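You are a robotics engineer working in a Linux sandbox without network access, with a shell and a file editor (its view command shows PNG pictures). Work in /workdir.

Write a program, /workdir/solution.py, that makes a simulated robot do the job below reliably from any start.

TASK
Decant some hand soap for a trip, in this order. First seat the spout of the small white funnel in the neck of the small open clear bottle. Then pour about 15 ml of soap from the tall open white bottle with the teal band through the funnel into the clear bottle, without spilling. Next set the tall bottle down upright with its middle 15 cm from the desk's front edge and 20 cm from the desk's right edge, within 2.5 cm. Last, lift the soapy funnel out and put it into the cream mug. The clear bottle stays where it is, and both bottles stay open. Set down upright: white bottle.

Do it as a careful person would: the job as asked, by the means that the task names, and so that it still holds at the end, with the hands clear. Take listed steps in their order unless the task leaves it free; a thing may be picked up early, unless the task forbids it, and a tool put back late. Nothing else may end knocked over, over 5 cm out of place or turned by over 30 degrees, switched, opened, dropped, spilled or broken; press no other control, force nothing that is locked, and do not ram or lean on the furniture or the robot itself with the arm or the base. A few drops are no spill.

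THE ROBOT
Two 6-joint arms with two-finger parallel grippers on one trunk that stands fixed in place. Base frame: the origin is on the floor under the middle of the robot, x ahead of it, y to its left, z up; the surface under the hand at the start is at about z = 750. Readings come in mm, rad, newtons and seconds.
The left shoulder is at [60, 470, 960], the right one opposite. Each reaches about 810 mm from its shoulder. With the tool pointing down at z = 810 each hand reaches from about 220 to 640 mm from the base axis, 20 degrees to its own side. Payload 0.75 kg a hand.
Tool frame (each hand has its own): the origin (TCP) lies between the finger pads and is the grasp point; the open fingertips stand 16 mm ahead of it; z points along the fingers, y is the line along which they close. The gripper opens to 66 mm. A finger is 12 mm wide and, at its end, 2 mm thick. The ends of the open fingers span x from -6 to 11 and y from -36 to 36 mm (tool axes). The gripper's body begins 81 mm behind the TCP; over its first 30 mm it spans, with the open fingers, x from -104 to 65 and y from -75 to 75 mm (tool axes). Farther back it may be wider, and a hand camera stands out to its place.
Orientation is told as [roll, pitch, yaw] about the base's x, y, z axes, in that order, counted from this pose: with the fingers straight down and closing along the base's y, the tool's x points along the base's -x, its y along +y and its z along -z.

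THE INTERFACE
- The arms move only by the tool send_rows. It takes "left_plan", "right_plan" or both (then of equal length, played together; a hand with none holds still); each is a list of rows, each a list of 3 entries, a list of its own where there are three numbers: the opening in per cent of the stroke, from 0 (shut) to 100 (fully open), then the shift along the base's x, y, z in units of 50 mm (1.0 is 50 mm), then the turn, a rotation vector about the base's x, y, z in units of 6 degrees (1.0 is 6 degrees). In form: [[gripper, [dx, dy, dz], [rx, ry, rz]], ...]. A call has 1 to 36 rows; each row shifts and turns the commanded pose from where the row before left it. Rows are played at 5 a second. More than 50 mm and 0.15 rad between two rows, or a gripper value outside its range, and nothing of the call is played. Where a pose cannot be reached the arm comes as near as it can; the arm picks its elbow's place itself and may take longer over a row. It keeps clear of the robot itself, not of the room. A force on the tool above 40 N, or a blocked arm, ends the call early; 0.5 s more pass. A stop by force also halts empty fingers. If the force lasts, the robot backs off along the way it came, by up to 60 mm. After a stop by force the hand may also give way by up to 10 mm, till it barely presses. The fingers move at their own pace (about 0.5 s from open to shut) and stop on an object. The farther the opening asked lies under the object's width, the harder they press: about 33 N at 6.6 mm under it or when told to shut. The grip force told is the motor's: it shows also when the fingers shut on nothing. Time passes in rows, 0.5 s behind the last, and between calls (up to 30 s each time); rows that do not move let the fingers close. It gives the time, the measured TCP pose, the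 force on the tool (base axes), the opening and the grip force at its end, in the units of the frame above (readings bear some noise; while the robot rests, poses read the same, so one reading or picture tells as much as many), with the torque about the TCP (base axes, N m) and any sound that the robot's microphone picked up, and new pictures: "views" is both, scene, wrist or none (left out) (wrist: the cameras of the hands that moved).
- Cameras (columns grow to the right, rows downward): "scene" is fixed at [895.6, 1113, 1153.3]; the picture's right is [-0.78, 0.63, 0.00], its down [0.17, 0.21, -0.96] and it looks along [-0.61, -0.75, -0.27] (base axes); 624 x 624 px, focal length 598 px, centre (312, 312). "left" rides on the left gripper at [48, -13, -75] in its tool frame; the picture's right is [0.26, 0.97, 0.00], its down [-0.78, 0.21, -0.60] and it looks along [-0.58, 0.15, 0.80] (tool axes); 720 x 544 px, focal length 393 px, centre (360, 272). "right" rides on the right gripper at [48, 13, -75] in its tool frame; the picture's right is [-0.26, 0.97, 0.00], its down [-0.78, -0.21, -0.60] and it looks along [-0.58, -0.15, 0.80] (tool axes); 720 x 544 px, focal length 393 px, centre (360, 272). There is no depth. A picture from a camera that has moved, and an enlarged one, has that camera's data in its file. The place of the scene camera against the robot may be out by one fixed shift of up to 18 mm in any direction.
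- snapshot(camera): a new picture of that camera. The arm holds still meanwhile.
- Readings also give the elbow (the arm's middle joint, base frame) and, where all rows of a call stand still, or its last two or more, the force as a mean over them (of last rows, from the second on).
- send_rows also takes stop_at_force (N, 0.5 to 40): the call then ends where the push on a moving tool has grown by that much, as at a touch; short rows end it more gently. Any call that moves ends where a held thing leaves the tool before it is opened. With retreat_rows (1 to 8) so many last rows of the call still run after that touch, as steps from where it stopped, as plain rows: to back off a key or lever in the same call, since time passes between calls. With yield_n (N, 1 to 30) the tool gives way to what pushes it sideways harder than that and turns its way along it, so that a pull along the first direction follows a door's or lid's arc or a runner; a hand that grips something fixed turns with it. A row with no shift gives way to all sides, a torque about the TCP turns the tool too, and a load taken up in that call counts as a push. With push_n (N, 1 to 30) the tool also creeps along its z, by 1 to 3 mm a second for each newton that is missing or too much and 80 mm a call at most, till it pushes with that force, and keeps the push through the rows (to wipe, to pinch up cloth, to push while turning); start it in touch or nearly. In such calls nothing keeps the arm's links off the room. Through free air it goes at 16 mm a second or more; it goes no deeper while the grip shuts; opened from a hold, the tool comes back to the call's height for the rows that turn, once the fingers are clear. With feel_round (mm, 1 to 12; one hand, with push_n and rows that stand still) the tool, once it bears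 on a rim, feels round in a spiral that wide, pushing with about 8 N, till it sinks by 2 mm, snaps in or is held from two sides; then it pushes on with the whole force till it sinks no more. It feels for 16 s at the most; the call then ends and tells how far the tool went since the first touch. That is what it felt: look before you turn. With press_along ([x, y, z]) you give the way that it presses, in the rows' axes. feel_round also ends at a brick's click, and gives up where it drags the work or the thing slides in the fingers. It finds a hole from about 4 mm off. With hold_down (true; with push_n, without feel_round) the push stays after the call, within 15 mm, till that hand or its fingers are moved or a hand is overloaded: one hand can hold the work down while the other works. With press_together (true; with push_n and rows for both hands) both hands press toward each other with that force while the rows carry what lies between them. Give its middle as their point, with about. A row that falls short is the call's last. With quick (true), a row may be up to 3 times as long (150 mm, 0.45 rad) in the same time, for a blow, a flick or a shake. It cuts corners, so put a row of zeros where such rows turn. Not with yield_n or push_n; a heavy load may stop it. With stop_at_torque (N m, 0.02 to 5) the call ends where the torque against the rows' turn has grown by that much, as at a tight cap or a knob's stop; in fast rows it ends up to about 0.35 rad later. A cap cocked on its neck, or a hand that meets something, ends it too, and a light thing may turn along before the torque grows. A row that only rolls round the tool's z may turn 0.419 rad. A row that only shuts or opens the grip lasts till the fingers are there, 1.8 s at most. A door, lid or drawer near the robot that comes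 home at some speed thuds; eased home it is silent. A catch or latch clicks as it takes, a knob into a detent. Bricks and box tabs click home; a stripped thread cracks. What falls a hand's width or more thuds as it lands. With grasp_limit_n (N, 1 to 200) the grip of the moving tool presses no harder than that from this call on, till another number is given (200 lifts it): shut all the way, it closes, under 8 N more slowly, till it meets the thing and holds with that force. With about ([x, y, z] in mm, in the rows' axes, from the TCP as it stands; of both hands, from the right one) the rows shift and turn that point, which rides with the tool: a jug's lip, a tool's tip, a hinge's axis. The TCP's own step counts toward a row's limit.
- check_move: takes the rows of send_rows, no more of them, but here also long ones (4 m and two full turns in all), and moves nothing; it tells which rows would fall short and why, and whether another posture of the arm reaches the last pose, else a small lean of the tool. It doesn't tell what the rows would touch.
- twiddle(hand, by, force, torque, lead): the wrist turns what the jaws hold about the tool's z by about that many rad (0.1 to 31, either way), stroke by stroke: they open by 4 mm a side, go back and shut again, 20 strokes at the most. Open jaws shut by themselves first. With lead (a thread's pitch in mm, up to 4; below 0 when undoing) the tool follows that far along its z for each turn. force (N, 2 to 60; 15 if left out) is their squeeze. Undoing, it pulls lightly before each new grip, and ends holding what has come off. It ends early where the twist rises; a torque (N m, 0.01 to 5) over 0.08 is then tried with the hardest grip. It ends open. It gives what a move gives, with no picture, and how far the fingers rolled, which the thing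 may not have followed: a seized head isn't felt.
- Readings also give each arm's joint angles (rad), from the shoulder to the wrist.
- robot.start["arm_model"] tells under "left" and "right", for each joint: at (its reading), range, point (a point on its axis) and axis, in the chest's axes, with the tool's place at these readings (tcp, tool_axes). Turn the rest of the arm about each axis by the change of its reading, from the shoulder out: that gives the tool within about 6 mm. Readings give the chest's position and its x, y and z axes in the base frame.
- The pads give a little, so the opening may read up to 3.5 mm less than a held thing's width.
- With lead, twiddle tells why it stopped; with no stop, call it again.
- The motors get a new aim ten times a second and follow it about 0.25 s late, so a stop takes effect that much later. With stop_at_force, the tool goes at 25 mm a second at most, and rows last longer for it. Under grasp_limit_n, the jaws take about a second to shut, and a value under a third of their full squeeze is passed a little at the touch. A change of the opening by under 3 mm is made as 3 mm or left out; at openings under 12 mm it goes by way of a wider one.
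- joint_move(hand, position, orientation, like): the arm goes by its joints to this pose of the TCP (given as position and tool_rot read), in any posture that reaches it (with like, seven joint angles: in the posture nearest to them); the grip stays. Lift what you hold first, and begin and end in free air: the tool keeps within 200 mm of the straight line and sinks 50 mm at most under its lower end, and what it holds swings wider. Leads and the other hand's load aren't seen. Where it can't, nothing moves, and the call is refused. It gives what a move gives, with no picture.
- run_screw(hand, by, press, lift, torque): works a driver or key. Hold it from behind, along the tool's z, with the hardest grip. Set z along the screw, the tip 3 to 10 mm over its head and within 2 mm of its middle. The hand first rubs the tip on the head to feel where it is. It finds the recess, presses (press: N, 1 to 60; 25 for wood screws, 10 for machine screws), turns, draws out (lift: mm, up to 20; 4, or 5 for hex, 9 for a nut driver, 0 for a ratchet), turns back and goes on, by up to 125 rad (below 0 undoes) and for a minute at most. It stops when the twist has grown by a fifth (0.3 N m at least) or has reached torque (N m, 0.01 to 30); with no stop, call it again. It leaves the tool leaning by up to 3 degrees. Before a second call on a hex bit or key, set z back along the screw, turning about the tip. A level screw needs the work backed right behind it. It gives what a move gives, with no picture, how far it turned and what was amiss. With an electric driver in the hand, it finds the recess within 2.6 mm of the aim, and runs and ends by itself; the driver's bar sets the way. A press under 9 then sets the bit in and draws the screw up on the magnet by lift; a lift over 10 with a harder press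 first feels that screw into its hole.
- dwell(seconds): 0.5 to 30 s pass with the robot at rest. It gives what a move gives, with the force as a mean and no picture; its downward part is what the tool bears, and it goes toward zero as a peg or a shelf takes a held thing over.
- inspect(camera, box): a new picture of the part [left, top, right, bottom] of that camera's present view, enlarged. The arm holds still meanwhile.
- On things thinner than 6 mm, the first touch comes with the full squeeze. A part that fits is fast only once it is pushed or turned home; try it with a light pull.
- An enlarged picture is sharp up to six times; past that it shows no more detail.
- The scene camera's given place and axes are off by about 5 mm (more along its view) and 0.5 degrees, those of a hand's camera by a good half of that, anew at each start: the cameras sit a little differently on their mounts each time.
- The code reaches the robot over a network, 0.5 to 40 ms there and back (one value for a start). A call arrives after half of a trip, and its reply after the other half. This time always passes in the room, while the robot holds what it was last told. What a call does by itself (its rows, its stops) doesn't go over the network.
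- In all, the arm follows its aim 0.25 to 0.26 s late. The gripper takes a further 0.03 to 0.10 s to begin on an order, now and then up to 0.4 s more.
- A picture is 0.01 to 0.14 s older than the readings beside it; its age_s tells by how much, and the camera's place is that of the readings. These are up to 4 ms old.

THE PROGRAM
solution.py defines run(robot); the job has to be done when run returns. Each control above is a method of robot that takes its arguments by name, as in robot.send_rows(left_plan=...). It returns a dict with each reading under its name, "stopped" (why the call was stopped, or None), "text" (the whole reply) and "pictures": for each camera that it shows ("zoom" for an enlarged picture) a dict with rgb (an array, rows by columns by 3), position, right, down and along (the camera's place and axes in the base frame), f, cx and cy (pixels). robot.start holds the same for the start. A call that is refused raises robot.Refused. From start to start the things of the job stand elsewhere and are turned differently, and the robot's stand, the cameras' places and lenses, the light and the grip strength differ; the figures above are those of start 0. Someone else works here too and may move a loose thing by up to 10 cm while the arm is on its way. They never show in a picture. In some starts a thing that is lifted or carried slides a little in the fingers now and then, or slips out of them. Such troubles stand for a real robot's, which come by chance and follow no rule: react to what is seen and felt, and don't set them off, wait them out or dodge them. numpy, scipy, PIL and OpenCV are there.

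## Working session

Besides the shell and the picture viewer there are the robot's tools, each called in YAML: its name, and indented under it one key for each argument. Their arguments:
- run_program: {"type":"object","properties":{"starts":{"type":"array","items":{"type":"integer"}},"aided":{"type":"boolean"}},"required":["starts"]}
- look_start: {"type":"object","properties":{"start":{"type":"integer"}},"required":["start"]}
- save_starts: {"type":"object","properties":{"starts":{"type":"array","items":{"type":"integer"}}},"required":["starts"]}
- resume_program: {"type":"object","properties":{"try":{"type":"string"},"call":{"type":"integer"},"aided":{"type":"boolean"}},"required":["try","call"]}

Start 0 reads:
time_s: 0.0
left_position: [268.1, 110.9, 1090.0]
left_tool_rot: [0.01, 0.005, -0.002]
left_ft_force: [-0.5, 0.2, 0.2]
left_ft_torque: [0.0, -0.02, -0.04]
left_opening: 65.9
left_finger_force: 0.1
left_joint angles: [1.045, 0.213, 0.0, 1.194, 0.0, 1.747, 1.044]
left_elbow: [121.2, 365.0, 1241.0]
right_position: [315.7, -160.5, 1034.8]
right_tool_rot: [-0.009, 0.007, 0.002]
right_ft_force: [-0.5, 1.2, -0.3]
right_ft_torque: [-0.03, 0.0, 0.03]
right_opening: 65.9
right_finger_force: 0.1
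right_joint angles: [0.88, 0.152, 0.0, 1.463, 0.0, 1.539, 0.878]
right_elbow: [126.2, -389.9, 1247.8]
chest position: [0.0, -0.1, 960.1]
chest axes: [[1.0, 0.0, 0.0], [0.0, 1.0, 0.0], [0.0, 0.0, 1.0]]
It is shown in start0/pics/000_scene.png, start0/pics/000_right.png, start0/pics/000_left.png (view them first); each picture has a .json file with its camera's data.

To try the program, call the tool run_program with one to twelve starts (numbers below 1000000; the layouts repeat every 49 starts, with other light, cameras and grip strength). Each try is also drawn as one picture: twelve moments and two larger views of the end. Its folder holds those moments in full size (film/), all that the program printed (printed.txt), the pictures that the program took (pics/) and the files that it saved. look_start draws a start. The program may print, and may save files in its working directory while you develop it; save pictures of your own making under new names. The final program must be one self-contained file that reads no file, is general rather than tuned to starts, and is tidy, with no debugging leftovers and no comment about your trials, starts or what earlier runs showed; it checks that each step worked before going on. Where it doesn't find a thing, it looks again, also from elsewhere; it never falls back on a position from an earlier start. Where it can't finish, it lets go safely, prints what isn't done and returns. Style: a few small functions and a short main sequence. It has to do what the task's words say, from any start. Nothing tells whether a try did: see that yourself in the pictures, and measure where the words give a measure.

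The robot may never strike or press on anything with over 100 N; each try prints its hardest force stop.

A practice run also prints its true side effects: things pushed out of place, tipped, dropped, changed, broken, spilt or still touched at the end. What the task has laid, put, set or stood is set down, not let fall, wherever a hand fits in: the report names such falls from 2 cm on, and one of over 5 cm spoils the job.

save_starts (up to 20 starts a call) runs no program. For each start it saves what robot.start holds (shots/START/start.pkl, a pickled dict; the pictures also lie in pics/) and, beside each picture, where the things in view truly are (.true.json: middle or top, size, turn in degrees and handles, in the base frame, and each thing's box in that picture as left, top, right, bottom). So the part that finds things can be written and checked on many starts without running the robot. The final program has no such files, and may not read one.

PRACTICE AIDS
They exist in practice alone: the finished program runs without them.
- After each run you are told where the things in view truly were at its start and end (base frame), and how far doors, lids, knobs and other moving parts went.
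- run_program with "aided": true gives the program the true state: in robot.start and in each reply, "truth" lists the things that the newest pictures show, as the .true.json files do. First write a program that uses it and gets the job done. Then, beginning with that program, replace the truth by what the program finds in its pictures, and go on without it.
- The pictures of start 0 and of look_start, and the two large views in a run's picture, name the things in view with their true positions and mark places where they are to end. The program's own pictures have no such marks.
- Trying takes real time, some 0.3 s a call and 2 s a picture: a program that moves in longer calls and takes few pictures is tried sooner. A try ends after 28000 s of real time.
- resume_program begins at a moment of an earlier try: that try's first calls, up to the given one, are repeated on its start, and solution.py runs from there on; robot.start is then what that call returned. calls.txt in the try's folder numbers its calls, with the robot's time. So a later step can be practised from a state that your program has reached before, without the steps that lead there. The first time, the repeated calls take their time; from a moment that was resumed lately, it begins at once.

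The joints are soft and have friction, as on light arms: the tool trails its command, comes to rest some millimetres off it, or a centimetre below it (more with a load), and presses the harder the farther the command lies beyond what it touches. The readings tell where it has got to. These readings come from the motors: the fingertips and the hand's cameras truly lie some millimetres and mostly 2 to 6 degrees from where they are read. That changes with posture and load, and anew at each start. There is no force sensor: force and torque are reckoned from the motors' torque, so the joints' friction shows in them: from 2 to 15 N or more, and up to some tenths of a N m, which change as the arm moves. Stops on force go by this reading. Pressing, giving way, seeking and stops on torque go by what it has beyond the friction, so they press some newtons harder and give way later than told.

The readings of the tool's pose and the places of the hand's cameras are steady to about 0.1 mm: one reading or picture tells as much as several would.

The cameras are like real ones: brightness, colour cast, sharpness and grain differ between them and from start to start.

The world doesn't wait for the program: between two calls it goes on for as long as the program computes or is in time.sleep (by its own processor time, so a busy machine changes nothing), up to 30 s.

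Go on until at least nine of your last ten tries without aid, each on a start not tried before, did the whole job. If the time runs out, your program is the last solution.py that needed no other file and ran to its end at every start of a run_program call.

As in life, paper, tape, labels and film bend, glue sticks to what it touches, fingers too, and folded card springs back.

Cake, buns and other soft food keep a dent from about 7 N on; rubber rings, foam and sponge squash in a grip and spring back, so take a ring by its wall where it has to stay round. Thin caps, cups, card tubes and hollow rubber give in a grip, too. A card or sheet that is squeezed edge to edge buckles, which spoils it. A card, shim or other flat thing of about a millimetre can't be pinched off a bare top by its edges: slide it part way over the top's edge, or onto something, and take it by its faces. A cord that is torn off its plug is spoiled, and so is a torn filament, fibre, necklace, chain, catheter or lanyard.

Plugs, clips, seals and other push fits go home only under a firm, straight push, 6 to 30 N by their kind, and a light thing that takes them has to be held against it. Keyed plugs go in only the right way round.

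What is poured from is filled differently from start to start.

```bash
cd /workdir; ls -laR . | head -50; cat start0/pics/*.json; nproc; free -g; python3 -c "import numpy, scipy, cv2, PIL; print(numpy.__version__, scipy.__version__, cv2.__version__, PIL.__version__)"; python3 --version; pip list 2>/dev/null
```

```text
.:
total 16
drwxr-xr-x  4 agent agent 4096 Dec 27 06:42 .
drwxr-xr-x 22 root  root  4096 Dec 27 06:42 ..
drwxr-xr-x  2 agent agent 4096 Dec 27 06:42 pics
drwxr-xr-x  3 agent agent 4096 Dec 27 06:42 start0

./pics:
total 8
drwxr-xr-x 2 agent agent 4096 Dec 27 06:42 .
drwxr-xr-x 4 agent agent 4096 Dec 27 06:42 ..

./start0:
total 12
drwxr-xr-x 3 agent agent 4096 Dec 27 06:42 .
drwxr-xr-x 4 agent agent 4096 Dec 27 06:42 ..
drwxr-xr-x 2 agent agent 4096 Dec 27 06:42 pics

./start0/pics:
total 1592
drwxr-xr-x 2 agent agent   4096 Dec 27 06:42 .
drwxr-xr-x 3 agent agent   4096 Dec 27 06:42 ..
-rw-r--r-- 1 agent agent    194 Jan  1  1970 000_left.json
-rw-r--r-- 1 agent agent 571225 Jan  1  1970 000_left.png
-rw-r--r-- 1 agent agent    198 Jan  1  1970 000_right.json
-rw-r--r-- 1 agent agent 557353 Jan  1  1970 000_right.png
-rw-r--r-- 1 agent agent    195 Jan  1  1970 000_scene.json
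-rw-r--r-- 1 agent agent 474857 Jan  1  1970 000_scene.png
{"position": [219.9, 97.1, 1165.0], "right": [-0.2548, 0.967, 0.0126], "down": [0.7789, 0.1975, 0.5954], "along": [0.5731, 0.1615, -0.8034], "f": 393.2, "cx": 360.0, "cy": 272.0, "age_s": 0.097}{"position": [268.4, -146.7, 1109.3], "right": [0.2539, 0.9671, -0.009], "down": [0.7798, -0.1992, 0.5935], "along": [0.5722, -0.1578, -0.8047], "f": 393.2, "cx": 360.0, "cy": 272.0, "age_s": 0.087}{"position": [895.6, 1113.0, 1153.3], "right": [-0.7775, 0.6289, 0.0], "down": [0.168, 0.2077, -0.9637], "along": [-0.606, -0.7493, -0.2671], "f": 597.6, "cx": 312.0, "cy": 312.0, "age_s": 0.093}2
               total        used        free      shared  buff/cache   available
Mem:               3           0           3           0           0           3
Swap:              0           0           0
2.3.5 1.16.1 4.12.0 12.3.0
Python 3.13.15
```

View /workdir/start0/pics/000_scene.png

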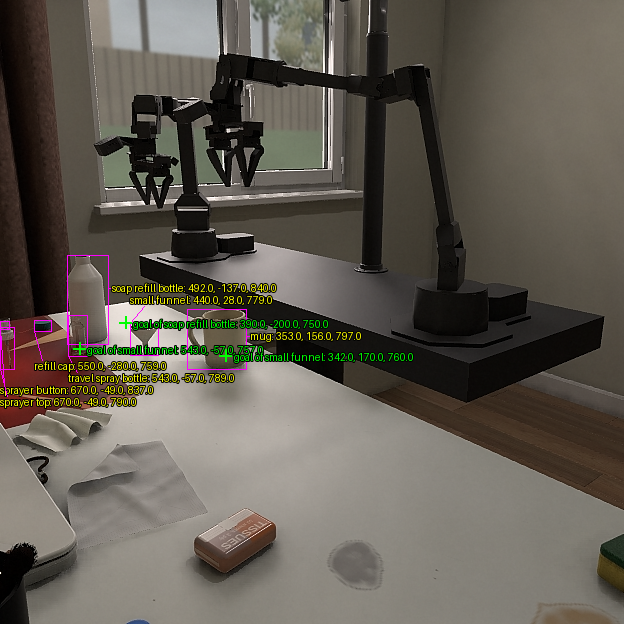

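View /workdir/start0/pics/000_right.png

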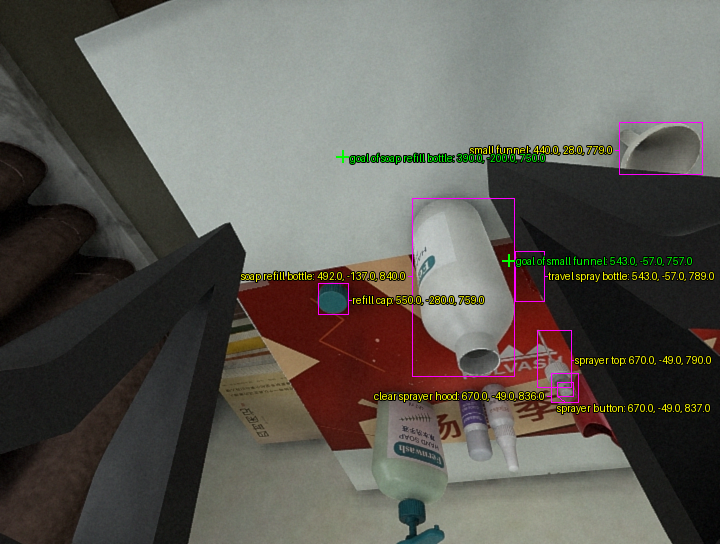

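View /workdir/start0/pics/000_left.png

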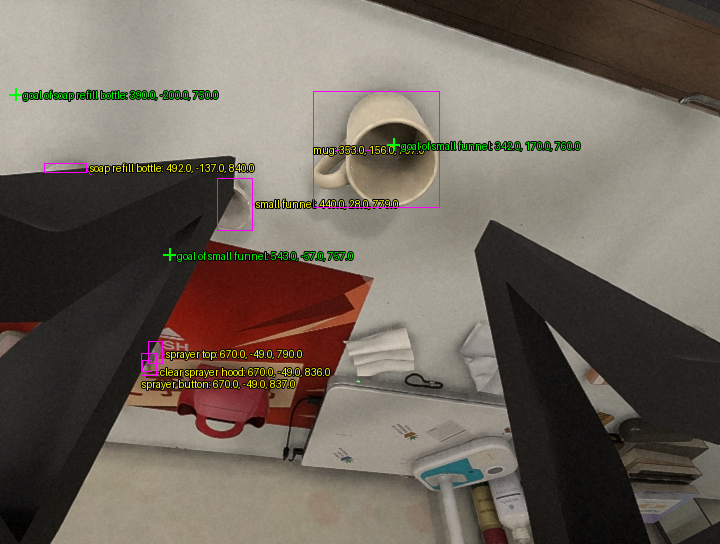

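save_starts:
  starts: [0,1,2,3,4,5,6,7,8,9,10,11,12,13,14,15,16,17,18,19]

```text
shots/0: start.pkl, pics/000_scene.true.json, pics/000_right.true.json, pics/000_left.true.json
shots/1: start.pkl, pics/000_scene.true.json, pics/000_right.true.json, pics/000_left.true.json
shots/2: start.pkl, pics/000_scene.true.json, pics/000_right.true.json, pics/000_left.true.json
shots/3: start.pkl, pics/000_scene.true.json, pics/000_right.true.json, pics/000_left.true.json
shots/4: start.pkl, pics/000_scene.true.json, pics/000_right.true.json, pics/000_left.true.json
shots/5: start.pkl, pics/000_scene.true.json, pics/000_right.true.json, pics/000_left.true.json
shots/6: start.pkl, pics/000_scene.true.json, pics/000_right.true.json, pics/000_left.true.json
shots/7: start.pkl, pics/000_scene.true.json, pics/000_right.true.json, pics/000_left.true.json
shots/8: start.pkl, pics/000_scene.true.json, pics/000_right.true.json, pics/000_left.true.json
shots/9: start.pkl, pics/000_scene.true.json, pics/000_right.true.json, pics/000_left.true.json
shots/10: start.pkl, pics/000_scene.true.json, pics/000_right.true.json, pics/000_left.true.json
shots/11: start.pkl, pics/000_scene.true.json, pics/000_right.true.json, pics/000_left.true.json
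shots/12: start.pkl, pics/000_scene.true.json, pics/000_right.true.json, pics/000_left.true.json
shots/13: start.pkl, pics/000_scene.true.json, pics/000_right.true.json, pics/000_left.true.json
shots/14: start.pkl, pics/000_scene.true.json, pics/000_right.true.json, pics/000_left.true.json
shots/15: start.pkl, pics/000_scene.true.json, pics/000_right.true.json, pics/000_left.true.json
shots/16: start.pkl, pics/000_scene.true.json, pics/000_right.true.json, pics/000_left.true.json
shots/17: start.pkl, pics/000_scene.true.json, pics/000_right.true.json, pics/000_left.true.json
shots/18: start.pkl, pics/000_scene.true.json, pics/000_right.true.json, pics/000_left.true.json
shots/19: start.pkl, pics/000_scene.true.json, pics/000_right.true.json, pics/000_left.true.json
```

```bash
cd /workdir; ls -R shots/0; cat shots/0/pics/000_scene.true.json; echo; python3 -c "
import pickle
d=pickle.load(open('shots/0/start.pkl','rb'))
for k,v in d.items():
    if k=='pictures':
        for c,p in v.items(): print(c,{a:(b if a!='rgb' else b.shape) for a,b in p.items()})
    else: print(k,':',v)
"
```

```text
shots/0:
pics
start.pkl

shots/0/pics:
000_left.json
000_left.png
000_left.true.json
000_right.json
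000_right.png
000_right.true.json
000_scene.json
000_scene.png
000_scene.true.json
{"time_s": 0.0, "things": [{"name": "small funnel", "centre": [440.0, 28.0, 779.0], "size": [52.0, 49.0, 58.0], "yaw": 177.0, "tilt": 0, "foot_top_z": [750.0, 808.0], "box": [130, 323, 158, 355]}, {"name": "travel spray bottle", "centre": [543.0, -57.0, 789.0], "size": [29.0, 29.0, 78.0], "yaw": -28.0, "tilt": 0, "foot_top_z": [750.0, 828.0], "box": [68, 315, 87, 356]}, {"name": "soap refill bottle", "centre": [492.0, -137.0, 840.0], "size": [70.0, 70.0, 180.0], "yaw": 0.0, "tilt": 0, "foot_top_z": [750.0, 930.0], "box": [67, 255, 108, 344]}, {"name": "desk front", "top": [370.0, 230.0, 750.0], "size": [1160.0, 230.0], "yaw": -90.0}, {"name": "mug", "centre": [353.0, 156.0, 797.0], "size": [116.0, 78.0, 95.0], "yaw": -54.0, "tilt": 0, "foot_top_z": [750.0, 845.0], "handles": [[384.0, 112.0, 805.0]], "box": [187, 309, 246, 369]}, {"name": "refill cap", "centre": [550.0, -280.0, 759.0], "size": [35.0, 34.0, 17.0], "yaw": -90.0, "tilt": 0, "foot_top_z": [750.0, 767.0], "box": [34, 320, 51, 331]}, {"name": "clear sprayer hood", "centre": [670.0, -49.0, 836.0], "size": [20.0, 19.0, 24.0], "yaw": -90.0, "tilt": 1, "foot_top_z": [823.0, 848.0]}, {"name": "sprayer button", "centre": [670.0, -49.0, 837.0], "handles": [[671.0, -49.0, 843.0]], "moves": "slides", "axis": [-0.01, -0.01, -1.0], "now": -0.0, "shut_open": [0.0, 4.0], "box": [0, 321, 9, 329]}, {"name": "sprayer top", "centre": [670.0, -49.0, 790.0], "size": [25.0, 24.0, 79.0], "yaw": -90.0, "tilt": 1, "foot_top_z": [750.0, 830.0], "box": [0, 327, 14, 369]}]}
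stopped : None
text : time_s: 0.0
left_position: [268.1, 110.9, 1090.0]
left_tool_rot: [0.01, 0.005, -0.002]
left_ft_force: [-0.5, 0.2, 0.2]
left_ft_torque: [0.0, -0.02, -0.04]
left_opening: 65.9
left_finger_force: 0.1
left_joint angles: [1.045, 0.213, 0.0, 1.194, 0.0, 1.747, 1.044]
left_elbow: [121.2, 365.0, 1241.0]
right_position: [315.7, -160.5, 1034.8]
right_tool_rot: [-0.009, 0.007, 0.002]
right_ft_force: [-0.5, 1.2, -0.3]
right_ft_torque: [-0.03, 0.0, 0.03]
right_opening: 65.9
right_finger_force: 0.1
right_joint angles: [0.88, 0.152, 0.0, 1.463, 0.0, 1.539, 0.878]
right_elbow: [126.2, -389.9, 1247.8]
chest position: [0.0, -0.1, 960.1]
chest axes: [[1.0, 0.0, 0.0], [0.0, 1.0, 0.0], [0.0, 0.0, 1.0]]
time_s : 0.0
left_position : [268.1, 110.9, 1090.0]
left_tool_rot : [0.01, 0.005, -0.002]
left_ft_force : [-0.5, 0.2, 0.2]
left_ft_torque : [0.0, -0.02, -0.04]
left_opening : 65.9
left_finger_force : 0.1
left_joint angles : [1.045, 0.213, 0.0, 1.194, 0.0, 1.747, 1.044]
left_elbow : [121.2, 365.0, 1241.0]
right_position : [315.7, -160.5, 1034.8]
right_tool_rot : [-0.009, 0.007, 0.002]
right_ft_force : [-0.5, 1.2, -0.3]
right_ft_torque : [-0.03, 0.0, 0.03]
right_opening : 65.9
right_finger_force : 0.1
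right_joint angles : [0.88, 0.152, 0.0, 1.463, 0.0, 1.539, 0.878]
right_elbow : [126.2, -389.9, 1247.8]
chest position : [0.0, -0.1, 960.1]
chest axes : [[1.0, 0.0, 0.0], [0.0, 1.0, 0.0], [0.0, 0.0, 1.0]]
scene {'position': array([ 895.6, 1113. , 1153.3]), 'right': array([-0.7775,  0.6289,  0.    ]), 'down': array([ 0.168 ,  0.2077, -0.9637]), 'along': array([-0.606 , -0.7493, -0.2671]), 'f': 597.6, 'cx': 312.0, 'cy': 312.0, 'age_s': 0.093, 'rgb': (624, 624, 3)}
right {'position': array([ 268.4, -146.7, 1109.3]), 'right': array([ 0.2539,  0.9671, -0.009 ]), 'down': array([ 0.7798, -0.1992,  0.5935]), 'along': array([ 0.5722, -0.1578, -0.8047]), 'f': 393.2, 'cx': 360.0, 'cy': 272.0, 'age_s': 0.087, 'rgb': (544, 720, 3)}
left {'position': array([ 219.9,   97.1, 1165. ]), 'right': array([-0.2548,  0.967 ,  0.0126]), 'down': array([0.7789, 0.1975, 0.5954]), 'along': array([ 0.5731,  0.1615, -0.8034]), 'f': 393.2, 'cx': 360.0, 'cy': 272.0, 'age_s': 0.097, 'rgb': (544, 720, 3)}
arm_model : {'left': {'at': [1.04545, 0.21258, 0.0, 1.19398, 0.0, 1.7476, 1.04283], 'range': [[-3.05433, 3.05433], [-1.81514, 1.22173], [0.0, 0.0], [0.03491, 3.10669], [-3.05433, 3.05433], [-1.8326, 2.19911], [-3.05433, 3.05433]], 'point': [[60.0, 470.0, -48.1], [60.0, 470.0, 0.0], [60.0, 470.0, 0.0], [121.0, 364.9, 280.7], [219.9, 194.2, 313.4], [269.4, 108.8, 329.7], [268.7, 110.0, 225.0]], 'axis': [[0.0, 0.0, -1.0], [0.8651, 0.5016, 0.0], [0.0, 0.0, 0.0], [0.8651, 0.5016, 0.0], [-0.4948, 0.8535, -0.1635], [0.8651, 0.5016, 0.0], [0.0064, -0.0109, 0.9999]], 'slides': [False, False, False, False, False, False, False], 'tcp': [268.2, 111.0, 130.0], 'tool_axes': [[-1.0, 0.0017, 0.0056], [0.0018, 0.9999, 0.0109], [-0.0056, 0.0109, -0.9999]]}, 'right': {'at': [0.88017, 0.15132, 0.0, 1.46328, 0.00017, 1.53868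, 0.87738], 'range': [[-3.05433, 3.05433], [-1.81514, 1.22173], [0.0, 0.0], [0.03491, 3.10669], [-3.05433, 3.05433], [-1.8326, 2.19911], [-3.05433, 3.05433]], 'point': [[60.0, -470.0, -48.0], [60.0, -470.0, 0.0], [60.0, -470.0, 0.0], [126.3, -389.7, 287.6], [253.6, -235.7, 278.8], [317.2, -158.7, 274.4], [316.5, -159.7, 169.7]], 'axis': [[0.0, 0.0, 1.0], [-0.7708, 0.637, 0.0], [0.0, 0.0, 0.0], [-0.7708, 0.637, 0.0], [0.6364, 0.7701, -0.0438], [-0.7708, 0.637, 0.0001], [-0.0075, -0.0089, -0.9999]], 'slides': [False, False, False, False, False, False, False], 'tcp': [315.8, -160.5, 74.7], 'tool_axes': [[-1.0, -0.002, 0.0067], [-0.002, 1.0, -0.0089], [-0.0067, -0.0089, -0.9999]]}}
```

save_starts:
  starts: [20,21,22,23,24,25,26,27,28,29,30,31,32,33,34,35,36,37,38,39]

```text
shots/20: start.pkl, pics/000_scene.true.json, pics/000_right.true.json, pics/000_left.true.json
shots/21: start.pkl, pics/000_scene.true.json, pics/000_right.true.json, pics/000_left.true.json
shots/22: start.pkl, pics/000_scene.true.json, pics/000_right.true.json, pics/000_left.true.json
shots/23: start.pkl, pics/000_scene.true.json, pics/000_right.true.json, pics/000_left.true.json
shots/24: start.pkl, pics/000_scene.true.json, pics/000_right.true.json, pics/000_left.true.json
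shots/25: start.pkl, pics/000_scene.true.json, pics/000_right.true.json, pics/000_left.true.json
shots/26: start.pkl, pics/000_scene.true.json, pics/000_right.true.json, pics/000_left.true.json
shots/27: start.pkl, pics/000_scene.true.json, pics/000_right.true.json, pics/000_left.true.json
shots/28: start.pkl, pics/000_scene.true.json, pics/000_right.true.json, pics/000_left.true.json
shots/29: start.pkl, pics/000_scene.true.json, pics/000_right.true.json, pics/000_left.true.json
shots/30: start.pkl, pics/000_scene.true.json, pics/000_right.true.json, pics/000_left.true.json
shots/31: start.pkl, pics/000_scene.true.json, pics/000_right.true.json, pics/000_left.true.json
shots/32: start.pkl, pics/000_scene.true.json, pics/000_right.true.json, pics/000_left.true.json
shots/33: start.pkl, pics/000_scene.true.json, pics/000_right.true.json, pics/000_left.true.json
shots/34: start.pkl, pics/000_scene.true.json, pics/000_right.true.json, pics/000_left.true.json
shots/35: start.pkl, pics/000_scene.true.json, pics/000_right.true.json, pics/000_left.true.json
shots/36: start.pkl, pics/000_scene.true.json, pics/000_right.true.json, pics/000_left.true.json
shots/37: start.pkl, pics/000_scene.true.json, pics/000_right.true.json, pics/000_left.true.json
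shots/38: start.pkl, pics/000_scene.true.json, pics/000_right.true.json, pics/000_left.true.json
shots/39: start.pkl, pics/000_scene.true.json, pics/000_right.true.json, pics/000_left.true.json
```

save_starts:
  starts: [40,41,42,43,44,45,46,47,48,49,50,98]

```text
shots/40: start.pkl, pics/000_scene.true.json, pics/000_right.true.json, pics/000_left.true.json
shots/41: start.pkl, pics/000_scene.true.json, pics/000_right.true.json, pics/000_left.true.json
shots/42: start.pkl, pics/000_scene.true.json, pics/000_right.true.json, pics/000_left.true.json
shots/43: start.pkl, pics/000_scene.true.json, pics/000_right.true.json, pics/000_left.true.json
shots/44: start.pkl, pics/000_scene.true.json, pics/000_right.true.json, pics/000_left.true.json
shots/45: start.pkl, pics/000_scene.true.json, pics/000_right.true.json, pics/000_left.true.json
shots/46: start.pkl, pics/000_scene.true.json, pics/000_right.true.json, pics/000_left.true.json
shots/47: start.pkl, pics/000_scene.true.json, pics/000_right.true.json, pics/000_left.true.json
shots/48: start.pkl, pics/000_scene.true.json, pics/000_right.true.json, pics/000_left.true.json
shots/49: start.pkl, pics/000_scene.true.json, pics/000_right.true.json, pics/000_left.true.json
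shots/50: start.pkl, pics/000_scene.true.json, pics/000_right.true.json, pics/000_left.true.json
shots/98: start.pkl, pics/000_scene.true.json, pics/000_right.true.json, pics/000_left.true.json
```

```bash
cd /workdir; mkdir -p dev; cat > dev/table.py <<'E'
import json,pickle,glob,os
import numpy as np
def things(s):
    T={}
    for c in ['scene','left','right']:
        for t in json.load(open(f'shots/{s}/pics/000_{c}.true.json'))['things']:
            T.setdefault(t['name'],t)
    return T
if __name__=='__main__':
  names=set()
  for s in sorted(int(x) for x in os.listdir('shots')):
    T=things(s); d=pickle.load(open(f'shots/{s}/start.pkl','rb'))
    names|=set(T)
    o=f'{s:3d} '
    for n in ['small funnel','travel spray bottle','soap refill bottle','mug']:
        t=T.get(n)
        o+= (f"{n[:4]} {[int(v) for v in t['centre']]} {[int(v) for v in t['size']]} y{int(t['yaw'])} t{t['tilt']}| " if t else 'none| ')
    t=T.get('desk front'); o+=str((t['top'],t['yaw'])) if t else ''
    print(o)
  print(names)
  for s in sorted(int(x) for x in os.listdir('shots')):
    T=things(s); d=pickle.load(open(f'shots/{s}/start.pkl','rb'))
    print(s,d['left_position'],d['right_position'],d['chest position'],d['pictures']['scene']['position'],d['pictures']['scene']['f'],d['pictures']['left']['f'],d['pictures']['right']['f'],T.get('refill cap',{}).get('centre'),T.get('sprayer top',{}).get('centre'))
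E
python3 dev/table.py
```

```text
  0 smal [440, 28, 779] [52, 49, 58] y177 t0| trav [543, -57, 789] [29, 29, 78] y-28 t0| soap [492, -137, 840] [70, 70, 180] y0 t0| mug [353, 156, 797] [116, 78, 95] y-54 t0| ([370.0, 230.0, 750.0], -90.0)
  1 smal [372, 129, 779] [52, 49, 58] y49 t0| trav [437, -39, 789] [29, 29, 78] y-177 t0| soap [356, -108, 840] [70, 70, 180] y47 t0| mug [369, 252, 797] [116, 78, 95] y-177 t0| ([270.0, 280.0, 750.0], -90.0)
  2 smal [392, 174, 779] [52, 49, 58] y169 t0| trav [446, 17, 789] [29, 29, 78] y-49 t0| soap [344, -110, 840] [70, 70, 180] y13 t0| mug [305, 318, 797] [116, 78, 95] y-91 t0| ([270.0, 280.0, 750.0], -90.0)
  3 smal [432, 57, 779] [52, 49, 58] y1 t0| trav [496, -21, 789] [29, 29, 78] y145 t0| soap [425, -87, 840] [70, 70, 180] y92 t0| mug [352, 178, 797] [116, 78, 95] y-112 t0| ([320.0, 280.0, 750.0], -90.0)
  4 smal [444, 113, 779] [52, 49, 58] y-52 t0| trav [501, -80, 789] [29, 29, 78] y125 t0| soap [404, -135, 840] [70, 70, 180] y29 t0| mug [307, 81, 797] [116, 78, 95] y-93 t0| ([320.0, 230.0, 750.0], -90.0)
  5 smal [352, 81, 779] [52, 49, 58] y100 t0| trav [445, 4, 789] [29, 29, 78] y113 t0| soap [372, -147, 840] [70, 70, 180] y144 t0| mug [261, 267, 797] [116, 78, 95] y-93 t0| ([270.0, 230.0, 750.0], -90.0)
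  6 smal [430, 274, 779] [52, 49, 58] y-169 t0| trav [521, -22, 789] [29, 29, 78] y-129 t0| soap [422, -96, 840] [70, 70, 180] y-92 t0| mug [282, 260, 797] [116, 78, 95] y43 t0| ([320.0, 280.0, 750.0], -90.0)
  7 smal [313, 71, 779] [52, 49, 58] y-25 t0| trav [506, 2, 789] [29, 29, 78] y-15 t0| soap [413, -82, 840] [70, 70, 180] y28 t0| mug [301, 274, 797] [116, 78, 95] y-8 t0| ([320.0, 280.0, 750.0], -90.0)
  8 smal [425, 14, 779] [52, 49, 58] y57 t0| trav [492, -100, 789] [29, 29, 78] y86 t0| soap [389, -206, 840] [70, 70, 180] y-133 t0| mug [398, 211, 797] [116, 78, 95] y93 t0| ([320.0, 180.0, 750.0], -90.0)
  9 smal [350, 124, 779] [52, 49, 58] y76 t0| trav [545, 12, 789] [29, 29, 78] y145 t0| soap [474, -104, 840] [70, 70, 180] y-111 t0| mug [320, 296, 797] [116, 78, 95] y171 t0| ([370.0, 280.0, 750.0], -90.0)
 10 smal [412, 137, 779] [52, 49, 58] y-3 t0| trav [540, -6, 789] [29, 29, 78] y10 t0| soap [437, -153, 840] [70, 70, 180] y170 t0| mug [291, 226, 797] [116, 78, 95] y-115 t0| ([370.0, 230.0, 750.0], -90.0)
 11 smal [433, 242, 779] [52, 49, 58] y-119 t0| trav [497, 42, 789] [29, 29, 78] y-130 t0| soap [399, -89, 840] [70, 70, 180] y-124 t0| mug [272, 142, 797] [116, 78, 95] y-66 t0| ([320.0, 280.0, 750.0], -90.0)
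 12 smal [441, 48, 779] [52, 49, 58] y-56 t0| trav [522, -127, 789] [29, 29, 78] y31 t0| soap [433, -214, 840] [70, 70, 180] y-59 t0| mug [262, 233, 797] [116, 78, 95] y-52 t0| ([320.0, 180.0, 750.0], -90.0)
 13 smal [323, 43, 779] [52, 49, 58] y-169 t0| trav [496, 4, 789] [29, 29, 78] y-175 t0| soap [393, -140, 840] [70, 70, 180] y-17 t0| mug [280, 217, 797] [116, 78, 95] y-38 t0| ([320.0, 230.0, 750.0], -90.0)
 14 smal [280, 96, 779] [52, 49, 58] y-7 t0| trav [435, -9, 789] [29, 29, 78] y-90 t0| soap [338, -133, 840] [70, 70, 180] y143 t0| mug [385, 261, 797] [116, 78, 95] y32 t0| ([270.0, 230.0, 750.0], -90.0)
 15 smal [284, 8, 779] [52, 49, 58] y-128 t0| trav [437, -80, 789] [29, 29, 78] y44 t0| soap [371, -204, 840] [70, 70, 180] y-107 t0| mug [332, 143, 797] [116, 78, 95] y-167 t0| ([270.0, 180.0, 750.0], -90.0)
 16 smal [438, 191, 779] [52, 49, 58] y-81 t0| trav [527, -73, 789] [29, 29, 78] y-109 t0| soap [422, -183, 840] [70, 70, 180] y-30 t0| mug [244, 100, 797] [116, 78, 95] y154 t0| ([320.0, 180.0, 750.0], -90.0)
 17 smal [438, 73, 779] [52, 49, 58] y93 t0| trav [504, -105, 789] [29, 29, 78] y-136 t0| soap [400, -200, 840] [70, 70, 180] y-90 t0| mug [317, 287, 797] [116, 78, 95] y-77 t0| ([320.0, 180.0, 750.0], -90.0)
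 18 smal [435, -8, 779] [52, 49, 58] y147 t0| trav [547, -72, 789] [29, 29, 78] y-87 t0| soap [480, -220, 840] [70, 70, 180] y-127 t0| mug [291, 180, 797] [116, 78, 95] y-174 t0| ([370.0, 180.0, 750.0], -90.0)
 19 smal [380, 158, 779] [52, 49, 58] y79 t0| trav [490, -70, 789] [29, 29, 78] y86 t0| soap [398, -142, 840] [70, 70, 180] y174 t0| mug [259, 121, 797] [116, 78, 95] y-23 t0| ([320.0, 230.0, 750.0], -90.0)
 20 smal [262, 74, 779] [52, 49, 58] y-82 t0| trav [447, -9, 789] [29, 29, 78] y-26 t0| soap [366, -166, 840] [70, 70, 180] y113 t0| mug [314, 237, 797] [116, 78, 95] y78 t0| ([270.0, 230.0, 750.0], -90.0)
 21 smal [476, 54, 779] [52, 49, 58] y172 t0| trav [578, -137, 789] [29, 29, 78] y-58 t0| soap [474, -216, 840] [70, 70, 180] y-88 t0| mug [277, 203, 797] [116, 78, 95] y-90 t0| ([370.0, 180.0, 750.0], -90.0)
 22 smal [338, -36, 779] [52, 49, 58] y68 t0| trav [497, -90, 789] [29, 29, 78] y20 t0| soap [431, -206, 840] [70, 70, 180] y122 t0| mug [274, 118, 797] [116, 78, 95] y-50 t0| ([320.0, 180.0, 750.0], -90.0)
 23 smal [424, 41, 779] [52, 49, 58] y159 t0| trav [574, -93, 789] [29, 29, 78] y-60 t0| soap [485, -144, 840] [70, 70, 180] y-80 t0| mug [294, 125, 797] [116, 78, 95] y-138 t0| ([370.0, 230.0, 750.0], -90.0)
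 24 smal [379, 20, 779] [52, 49, 58] y-39 t0| trav [498, -59, 789] [29, 29, 78] y121 t0| soap [401, -210, 840] [70, 70, 180] y-80 t0| mug [412, 268, 797] [116, 78, 95] y-161 t0| ([320.0, 180.0, 750.0], -90.0)
 25 smal [434, -4, 779] [52, 49, 58] y-69 t0| trav [568, -5, 789] [29, 29, 78] y56 t0| soap [472, -160, 840] [70, 70, 180] y164 t0| mug [322, 143, 797] [116, 78, 95] y-104 t0| ([370.0, 230.0, 750.0], -90.0)
 26 smal [377, 76, 779] [52, 49, 58] y-83 t0| trav [490, 13, 789] [29, 29, 78] y70 t0| soap [416, -120, 840] [70, 70, 180] y23 t0| mug [313, 330, 797] [116, 78, 95] y134 t0| ([320.0, 280.0, 750.0], -90.0)
 27 smal [335, -36, 779] [52, 49, 58] y27 t0| trav [449, -113, 789] [29, 29, 78] y101 t0| soap [377, -203, 840] [70, 70, 180] y-71 t0| mug [258, 208, 797] [116, 78, 95] y49 t0| ([270.0, 180.0, 750.0], -90.0)
 28 smal [440, 105, 779] [52, 49, 58] y44 t0| trav [541, -33, 789] [29, 29, 78] y-101 t0| soap [442, -144, 840] [70, 70, 180] y131 t0| mug [433, 332, 797] [116, 78, 95] y8 t0| ([370.0, 230.0, 750.0], -90.0)
 29 smal [254, 88, 779] [52, 49, 58] y-161 t0| trav [437, -95, 789] [29, 29, 78] y-133 t0| soap [363, -198, 840] [70, 70, 180] y167 t0| mug [322, 254, 797] [116, 78, 95] y-36 t0| ([270.0, 180.0, 750.0], -90.0)
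 30 smal [444, 21, 779] [52, 49, 58] y150 t0| trav [492, -61, 789] [29, 29, 78] y-12 t0| soap [407, -139, 840] [70, 70, 180] y4 t0| mug [249, 153, 797] [116, 78, 95] y72 t0| ([320.0, 230.0, 750.0], -90.0)
 31 smal [422, 51, 779] [52, 49, 58] y-108 t0| trav [491, -45, 789] [29, 29, 78] y-154 t0| soap [392, -144, 840] [70, 70, 180] y1 t0| mug [291, 226, 797] [116, 78, 95] y171 t0| ([320.0, 230.0, 750.0], -90.0)
 32 smal [470, 69, 779] [52, 49, 58] y-3 t0| trav [572, -88, 789] [29, 29, 78] y-35 t0| soap [475, -152, 840] [70, 70, 180] y-28 t0| mug [379, 230, 797] [116, 78, 95] y26 t0| ([370.0, 230.0, 750.0], -90.0)
 33 smal [334, 50, 779] [52, 49, 58] y63 t0| trav [491, -13, 789] [29, 29, 78] y-133 t0| soap [425, -144, 840] [70, 70, 180] y-166 t0| mug [368, 265, 797] [116, 78, 95] y18 t0| ([320.0, 230.0, 750.0], -90.0)
 34 smal [274, 142, 779] [52, 49, 58] y56 t0| trav [453, -12, 789] [29, 29, 78] y-127 t0| soap [378, -99, 840] [70, 70, 180] y141 t0| mug [311, 249, 797] [116, 78, 95] y-178 t0| ([270.0, 280.0, 750.0], -90.0)
 35 smal [385, 45, 779] [52, 49, 58] y104 t0| trav [523, -46, 789] [29, 29, 78] y-49 t0| soap [422, -100, 840] [70, 70, 180] y-2 t0| mug [326, 320, 797] [116, 78, 95] y-103 t0| ([320.0, 280.0, 750.0], -90.0)
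 36 smal [347, 121, 779] [52, 49, 58] y13 t0| trav [498, -18, 789] [29, 29, 78] y83 t0| soap [422, -167, 840] [70, 70, 180] y-18 t0| mug [305, 351, 797] [116, 78, 95] y80 t0| 
 37 smal [443, 100, 779] [52, 49, 58] y26 t0| trav [535, 41, 789] [29, 29, 78] y-90 t0| soap [439, -92, 840] [70, 70, 180] y-43 t0| mug [326, 324, 797] [116, 78, 95] y-111 t0| ([370.0, 280.0, 750.0], -90.0)
 38 smal [372, 3, 779] [52, 49, 58] y-30 t0| trav [452, -70, 789] [29, 29, 78] y-50 t0| soap [370, -148, 840] [70, 70, 180] y-123 t0| mug [274, 182, 797] [116, 78, 95] y39 t0| ([270.0, 230.0, 750.0], -90.0)
 39 smal [410, 102, 779] [52, 49, 58] y-143 t0| trav [505, 53, 789] [29, 29, 78] y59 t0| soap [409, -81, 840] [70, 70, 180] y-79 t0| mug [360, 420, 797] [116, 78, 95] y16 t0| ([320.0, 280.0, 750.0], -90.0)
 40 smal [276, 82, 779] [52, 49, 58] y27 t0| trav [451, 23, 789] [29, 29, 78] y-163 t0| soap [364, -118, 840] [70, 70, 180] y-174 t0| mug [287, 195, 797] [116, 78, 95] y95 t0| ([270.0, 280.0, 750.0], -90.0)
 41 smal [485, 178, 779] [52, 49, 58] y32 t0| trav [562, 1, 789] [29, 29, 78] y156 t0| soap [469, -150, 840] [70, 70, 180] y-56 t0| mug [424, 345, 797] [116, 78, 95] y73 t0| ([370.0, 230.0, 750.0], -90.0)
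 42 smal [370, 105, 779] [52, 49, 58] y91 t0| trav [441, -82, 789] [29, 29, 78] y104 t0| soap [376, -199, 840] [70, 70, 180] y-106 t0| mug [377, 203, 797] [116, 78, 95] y-16 t0| ([270.0, 180.0, 750.0], -90.0)
 43 smal [293, 1, 779] [52, 49, 58] y62 t0| trav [498, -116, 789] [29, 29, 78] y-168 t0| soap [407, -191, 840] [70, 70, 180] y27 t0| mug [428, 222, 797] [116, 78, 95] y179 t0| ([320.0, 180.0, 750.0], -90.0)
 44 smal [424, 63, 779] [52, 49, 58] y62 t0| trav [548, -73, 789] [29, 29, 78] y-137 t0| soap [465, -160, 840] [70, 70, 180] y-155 t0| mug [392, 274, 797] [116, 78, 95] y159 t0| ([370.0, 230.0, 750.0], -90.0)
 45 smal [430, 316, 779] [52, 49, 58] y49 t0| trav [497, -19, 789] [29, 29, 78] y-134 t0| soap [400, -116, 840] [70, 70, 180] y-4 t0| mug [267, 162, 797] [116, 78, 95] y-24 t0| ([320.0, 280.0, 750.0], -90.0)
 46 smal [427, 243, 779] [52, 49, 58] y168 t0| trav [497, 1, 789] [29, 29, 78] y44 t0| soap [426, -143, 840] [70, 70, 180] y154 t0| mug [398, 116, 797] [116, 78, 95] y-33 t0| ([320.0, 230.0, 750.0], -90.0)
 47 smal [376, 163, 779] [52, 49, 58] y62 t0| trav [505, 52, 789] [29, 29, 78] y-130 t0| soap [421, -100, 840] [70, 70, 180] y95 t0| mug [380, 324, 797] [116, 78, 95] y-179 t0| ([320.0, 280.0, 750.0], -90.0)
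 48 smal [336, 95, 779] [52, 49, 58] y-178 t0| trav [490, -46, 789] [29, 29, 78] y-134 t0| soap [395, -135, 840] [70, 70, 180] y-14 t0| mug [394, 244, 797] [116, 78, 95] y54 t0| ([320.0, 230.0, 750.0], -90.0)
 49 smal [440, 28, 779] [52, 49, 58] y177 t0| trav [543, -57, 789] [29, 29, 78] y-28 t0| soap [492, -137, 840] [70, 70, 180] y0 t0| mug [353, 155, 797] [116, 78, 95] y-54 t0| ([370.0, 230.0, 750.0], -90.0)
 50 smal [372, 129, 779] [52, 49, 58] y49 t0| trav [437, -39, 789] [29, 29, 78] y-177 t0| soap [356, -108, 840] [70, 70, 180] y47 t0| mug [369, 252, 797] [116, 78, 95] y-177 t0| ([270.0, 280.0, 750.0], -90.0)
 98 smal [440, 28, 779] [52, 49, 58] y177 t0| trav [543, -57, 789] [29, 29, 78] y-28 t0| soap [492, -137, 840] [70, 70, 180] y0 t0| mug [353, 155, 797] [116, 78, 95] y-54 t0| ([370.0, 230.0, 750.0], -90.0)
{'refill cap', 'hand soap bottle collar', 'right desk drawer', 'small funnel', 'leather pouch', 'saline bottle', 'round cap', 'sprayer button', 'hand soap pump', 'mug', 'sprayer top', 'soap refill bottle', 'clear sprayer hood', 'pointed cap', 'travel spray bottle', 'hand soap bottle', 'cooling lotion bottle', 'crumpled tissue', 'desk front'}
0 [268.1, 110.9, 1090.0] [315.7, -160.5, 1034.8] [0.0, -0.1, 960.1] [ 895.6 1113.  1153.3] 597.6 393.2 393.2 [550.0, -280.0, 759.0] [670.0, -49.0, 790.0]
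1 [323.9, 144.1, 1033.9] [332.8, -121.1, 1034.2] [0.1, 0.1, 960.0] [ 576.6 -677.6 1291.8] 621.7 393.2 393.2 [450.0, -230.0, 759.0] [570.0, 1.0, 790.0]
2 [303.2, 183.1, 1107.1] [348.2, -64.1, 1033.0] [-0.0, 0.1, 960.0] [ 703.5 1210.4 1196.4] 652.9 393.2 393.2 [450.0, -230.0, 759.0] [570.0, 1.0, 790.0]
3 [329.6, 130.1, 1034.1] [273.1, -96.4, 1087.6] [-0.0, -0.0, 960.0] [ 456.2 1286.6 1261. ] 633.4 393.2 393.2 [500.0, -230.0, 759.0] [620.0, 1.0, 790.0]
4 [285.2, 55.0, 1093.8] [306.2, -178.1, 1064.9] [-0.1, -0.0, 959.9] [ 196.1 1574.7 1391. ] 857.2 393.2 393.2 [500.0, -280.0, 759.0] [620.0, -50.0, 790.0]
5 [275.4, 90.8, 1064.0] [274.1, -96.5, 1098.3] [0.2, 0.1, 960.2] [ 389.2 1266.5 1152.8] 691.5 393.2 393.2 [450.0, -280.0, 759.0] [570.0, -50.0, 790.0]
6 [297.8, 192.6, 1099.4] [282.4, -66.3, 1080.2] [-0.0, -0.1, 960.0] [ 141.1 1659.2 1249.2] 857.2 393.2 393.2 [500.0, -230.0, 759.0] [620.0, 0.0, 790.0]
7 [314.4, 164.4, 1091.7] [279.9, -75.7, 1060.8] [0.0, -0.0, 960.0] [ 712.2 1165.2 1372.7] 671.0 393.2 393.2 [500.0, -230.0, 759.0] [620.0, 0.0, 790.0]
8 [287.7, 37.4, 1077.0] [369.6, -195.8, 1034.6] [-0.0, 0.1, 959.9] [ 121.3 1184.4 1230.3] 605.1 393.2 393.2 [500.0, -330.0, 759.0] [620.0, -100.0, 790.0]
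9 [310.1, 171.2, 1111.8] [343.2, -87.0, 1033.6] [0.1, 0.0, 960.0] [ 798.4 1194.2 1249.4] 653.5 393.2 393.2 [550.0, -230.0, 759.0] [670.0, 1.0, 790.0]
10 [263.8, 121.2, 1099.5] [317.9, -155.9, 1068.2] [-0.0, -0.0, 959.9] [ 358.8 1624.5 1243.3] 857.2 393.2 393.2 [550.0, -280.0, 759.0] [670.0, -49.0, 790.0]
11 [366.0, 202.9, 1034.2] [280.5, -73.8, 1078.8] [-0.0, 0.2, 960.0] [ 690.6 1566.4 1389.7] 857.2 393.2 393.2 [500.0, -230.0, 759.0] [620.0, 0.0, 790.0]
12 [287.2, 43.8, 1087.9] [334.7, -251.8, 1114.5] [0.1, 0.0, 959.8] [ 827.8 1006.7 1350.2] 585.2 393.2 393.2 [500.0, -330.0, 759.0] [620.0, -100.0, 790.0]
13 [339.1, 102.0, 1032.8] [271.0, -103.1, 1094.0] [-0.1, 0.1, 960.0] [ 288.7 1243.3 1308.7] 601.7 393.2 393.2 [500.0, -280.0, 759.0] [620.0, -50.0, 790.0]
14 [316.3, 160.0, 1034.7] [319.4, -152.2, 1034.4] [0.1, 0.1, 960.1] [ 190.2 1602.5 1296.5] 857.2 393.2 393.2 [450.0, -280.0, 759.0] [570.0, -49.0, 790.0]
15 [353.2, 33.4, 1032.1] [296.4, -194.2, 1140.9] [0.1, -0.1, 960.0] [ 777.4 -652.3 1358.2] 659.4 393.2 393.2 [450.0, -330.0, 759.0] [570.0, -100.0, 790.0]
16 [330.9, 126.7, 1034.0] [315.9, -159.7, 1065.3] [-0.1, 0.0, 959.8] [ 668.  1086.1 1370.5] 671.3 393.2 393.2 [500.0, -330.0, 759.0] [620.0, -100.0, 790.0]
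17 [330.8, 125.9, 1033.2] [318.6, -154.1, 1055.6] [0.1, -0.1, 959.9] [ 137.1 1220.2 1118.7] 671.4 393.2 393.2 [500.0, -330.0, 759.0] [620.0, -99.0, 790.0]
18 [349.5, 58.6, 1033.3] [388.9, -246.9, 1034.7] [-0.1, -0.1, 960.0] [ 793.5 1078.9 1291.1] 655.7 393.2 393.2 [550.0, -330.0, 759.0] [670.0, -99.0, 790.0]
19 [281.9, 69.4, 1074.0] [325.5, -140.0, 1035.2] [0.1, 0.0, 960.1] [ 367.  1209.1 1391.4] 573.7 393.2 393.2 [500.0, -280.0, 759.0] [620.0, -49.0, 790.0]
20 [263.8, 121.7, 1095.6] [271.5, -101.1, 1059.2] [-0.0, 0.1, 960.0] [  51.  1234.7 1260. ] 603.4 393.2 393.2 [450.0, -280.0, 759.0] [570.0, -50.0, 790.0]
21 [283.1, 62.7, 1056.2] [394.4, -278.3, 1035.4] [0.0, 0.1, 960.1] [ 753.9 -703.9 1378.3] 593.7 393.2 393.2 [550.0, -330.0, 759.0] [670.0, -100.0, 790.0]
22 [352.6, 34.4, 1031.7] [386.6, -276.7, 1066.5] [-0.1, -0.1, 959.9] [ 737.4 1097.8 1246.8] 656.5 393.2 393.2 [500.0, -330.0, 759.0] [620.0, -99.0, 790.0]
23 [274.8, 93.6, 1097.5] [371.4, -193.1, 1034.0] [-0.1, 0.1, 960.0] [ 669.  1145.9 1391.7] 634.2 393.2 393.2 [550.0, -280.0, 759.0] [670.0, -49.0, 790.0]
24 [345.3, 82.1, 1032.7] [262.2, -124.2, 1078.6] [-0.0, 0.2, 959.8] [ 636.3 1439.  1512.7] 857.2 393.2 393.2 [500.0, -330.0, 759.0] [620.0, -99.0, 790.0]
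25 [343.8, 84.2, 1032.6] [326.9, -135.7, 1034.1] [0.1, -0.1, 960.1] [ 546.6 1596.2 1266.9] 857.2 393.2 393.2 [550.0, -280.0, 759.0] [670.0, -49.0, 790.0]
26 [330.1, 128.3, 1034.2] [273.9, -95.0, 1062.7] [-0.0, 0.1, 960.0] [ 782.2 -603.1 1300.1] 640.2 393.2 393.2 [500.0, -230.0, 759.0] [620.0, 0.0, 790.0]
27 [347.1, 69.6, 1033.6] [301.5, -186.3, 1084.7] [-0.0, -0.1, 960.1] [ 794.5  982.4 1383.7] 595.4 393.2 393.2 [450.0, -330.0, 759.0] [570.0, -100.0, 790.0]
28 [273.6, 97.3, 1081.1] [266.8, -113.7, 1082.1] [0.1, 0.1, 960.0] [ 526.  1261.6 1140.9] 703.2 393.2 393.2 None None
29 [272.8, 98.8, 1079.2] [305.6, -179.3, 1102.0] [-0.2, 0.1, 960.1] [-464.9 -523.7 1361.2] 780.4 393.2 393.2 [450.0, -330.0, 759.0] [570.0, -100.0, 790.0]
30 [335.9, 112.2, 1033.2] [294.4, -197.2, 1110.9] [-0.0, -0.0, 960.2] [ 313.7 1265.9 1240.6] 632.4 393.2 393.2 [500.0, -280.0, 759.0] [620.0, -50.0, 790.0]
31 [271.8, 101.8, 1072.6] [269.7, -107.2, 1090.6] [-0.1, 0.2, 960.0] [ 506.5 1245.7 1196.3] 683.1 393.2 393.2 [500.0, -280.0, 759.0] [620.0, -50.0, 790.0]
32 [338.5, 105.1, 1034.2] [305.1, -180.5, 1107.9] [0.1, 0.1, 960.1] [ 832.8 1096.2 1345.6] 613.7 393.2 393.2 [550.0, -280.0, 759.0] [670.0, -50.0, 790.0]
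33 [338.8, 104.3, 1033.5] [325.1, -140.2, 1060.5] [0.2, -0.1, 960.0] [ 870.3 1075.3 1258.2] 606.2 393.2 393.2 [500.0, -280.0, 759.0] [620.0, -50.0, 790.0]
34 [311.6, 168.7, 1085.7] [332.1, -122.0, 1034.6] [-0.1, -0.1, 960.0] [ 372.8 1268.1 1333. ] 596.8 393.2 393.2 [450.0, -230.0, 759.0] [570.0, 1.0, 790.0]
35 [273.1, 98.6, 1063.8] [319.1, -153.3, 1065.4] [0.2, 0.0, 959.8] [ 210.  -735.6 1247.6] 676.4 393.2 393.2 [500.0, -230.0, 759.0] [620.0, 1.0, 790.0]
36 [364.1, 206.2, 1034.9] [315.7, -160.4, 1072.4] [-0.1, -0.2, 960.0] [ -26.  1227.4 1174.5] 654.6 393.2 393.2 [500.0, -280.0, 759.0] [620.0, -49.0, 790.0]
37 [308.4, 174.8, 1090.8] [327.8, -133.8, 1056.1] [0.1, 0.2, 960.1] [ 910.6 -569.  1232.4] 669.6 393.2 393.2 [550.0, -230.0, 759.0] [670.0, 1.0, 790.0]
38 [285.3, 54.2, 1083.7] [381.0, -269.0, 1064.0] [-0.0, 0.1, 959.8] [ 497.5 1198.3 1322.8] 635.0 393.2 393.2 [450.0, -280.0, 759.0] [570.0, -49.0, 790.0]
39 [296.7, 194.1, 1138.8] [279.1, -79.9, 1068.8] [0.1, 0.0, 960.0] [ 706.8 1230.7 1202.4] 682.0 393.2 393.2 [500.0, -230.0, 759.0] [620.0, 1.0, 790.0]
40 [313.0, 164.8, 1058.3] [334.7, -115.2, 1033.6] [-0.1, 0.0, 960.0] [-190.  -608.9 1345.7] 857.2 393.2 393.2 [450.0, -230.0, 759.0] [570.0, 1.0, 790.0]
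41 [330.4, 128.8, 1055.3] [280.5, -73.0, 1080.1] [-0.1, 0.1, 959.9] [ 820.  -649.2 1353.2] 630.5 393.2 393.2 None None
42 [345.2, 81.0, 1033.3] [349.1, -230.1, 1062.7] [0.2, 0.0, 959.9] [ 792.1 1450.3 1307.4] 857.2 393.2 393.2 [450.0, -330.0, 759.0] [570.0, -99.0, 790.0]
43 [348.0, 66.8, 1033.5] [309.4, -172.3, 1060.4] [0.0, 0.1, 960.0] [ 636.4 1125.  1306.4] 673.8 393.2 393.2 [500.0, -330.0, 759.0] [620.0, -99.0, 790.0]
44 [278.9, 79.3, 1062.8] [353.9, -223.0, 1076.1] [-0.2, -0.0, 959.9] [ 864.5 1129.4 1212.9] 616.7 393.2 393.2 [550.0, -280.0, 759.0] [670.0, -50.0, 790.0]
45 [365.5, 202.9, 1034.6] [274.0, -94.1, 1066.9] [0.1, -0.0, 960.0] [ 755.3 -591.  1345.8] 634.9 393.2 393.2 [500.0, -230.0, 759.0] [620.0, 1.0, 790.0]
46 [310.0, 172.7, 1069.5] [328.9, -130.6, 1033.7] [-0.0, -0.2, 960.2] [ 344.2 1572.3 1391.6] 857.2 393.2 393.2 [500.0, -280.0, 759.0] [620.0, -49.0, 790.0]
47 [316.3, 160.4, 1074.7] [342.6, -90.1, 1033.2] [-0.1, 0.1, 959.9] [ 101.9 1310.7 1120.5] 671.9 393.2 393.2 [500.0, -230.0, 759.0] [620.0, 1.0, 790.0]
48 [334.9, 116.0, 1033.9] [310.8, -170.4, 1090.1] [0.0, 0.1, 960.0] [ 612.9 1486.4 1526.9] 857.2 393.2 393.2 [500.0, -280.0, 759.0] [620.0, -49.0, 790.0]
49 [280.7, 73.4, 1087.6] [298.1, -191.9, 1123.2] [-0.0, 0.0, 960.0] [ 784.8 1550.2 1199. ] 857.2 393.2 393.2 [550.0, -280.0, 759.0] None
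50 [326.8, 137.6, 1057.3] [334.2, -117.1, 1034.3] [0.0, -0.2, 959.8] [ 398.5  382.5 2009.8] 578.9 393.2 393.2 [450.0, -230.0, 759.0] [570.0, 1.0, 790.0]
98 [279.4, 78.1, 1055.0] [305.0, -180.8, 1114.8] [-0.2, -0.2, 960.2] [ 624.5 1232.7 1175.6] 715.6 393.2 393.2 [550.0, -280.0, 759.0] None
```

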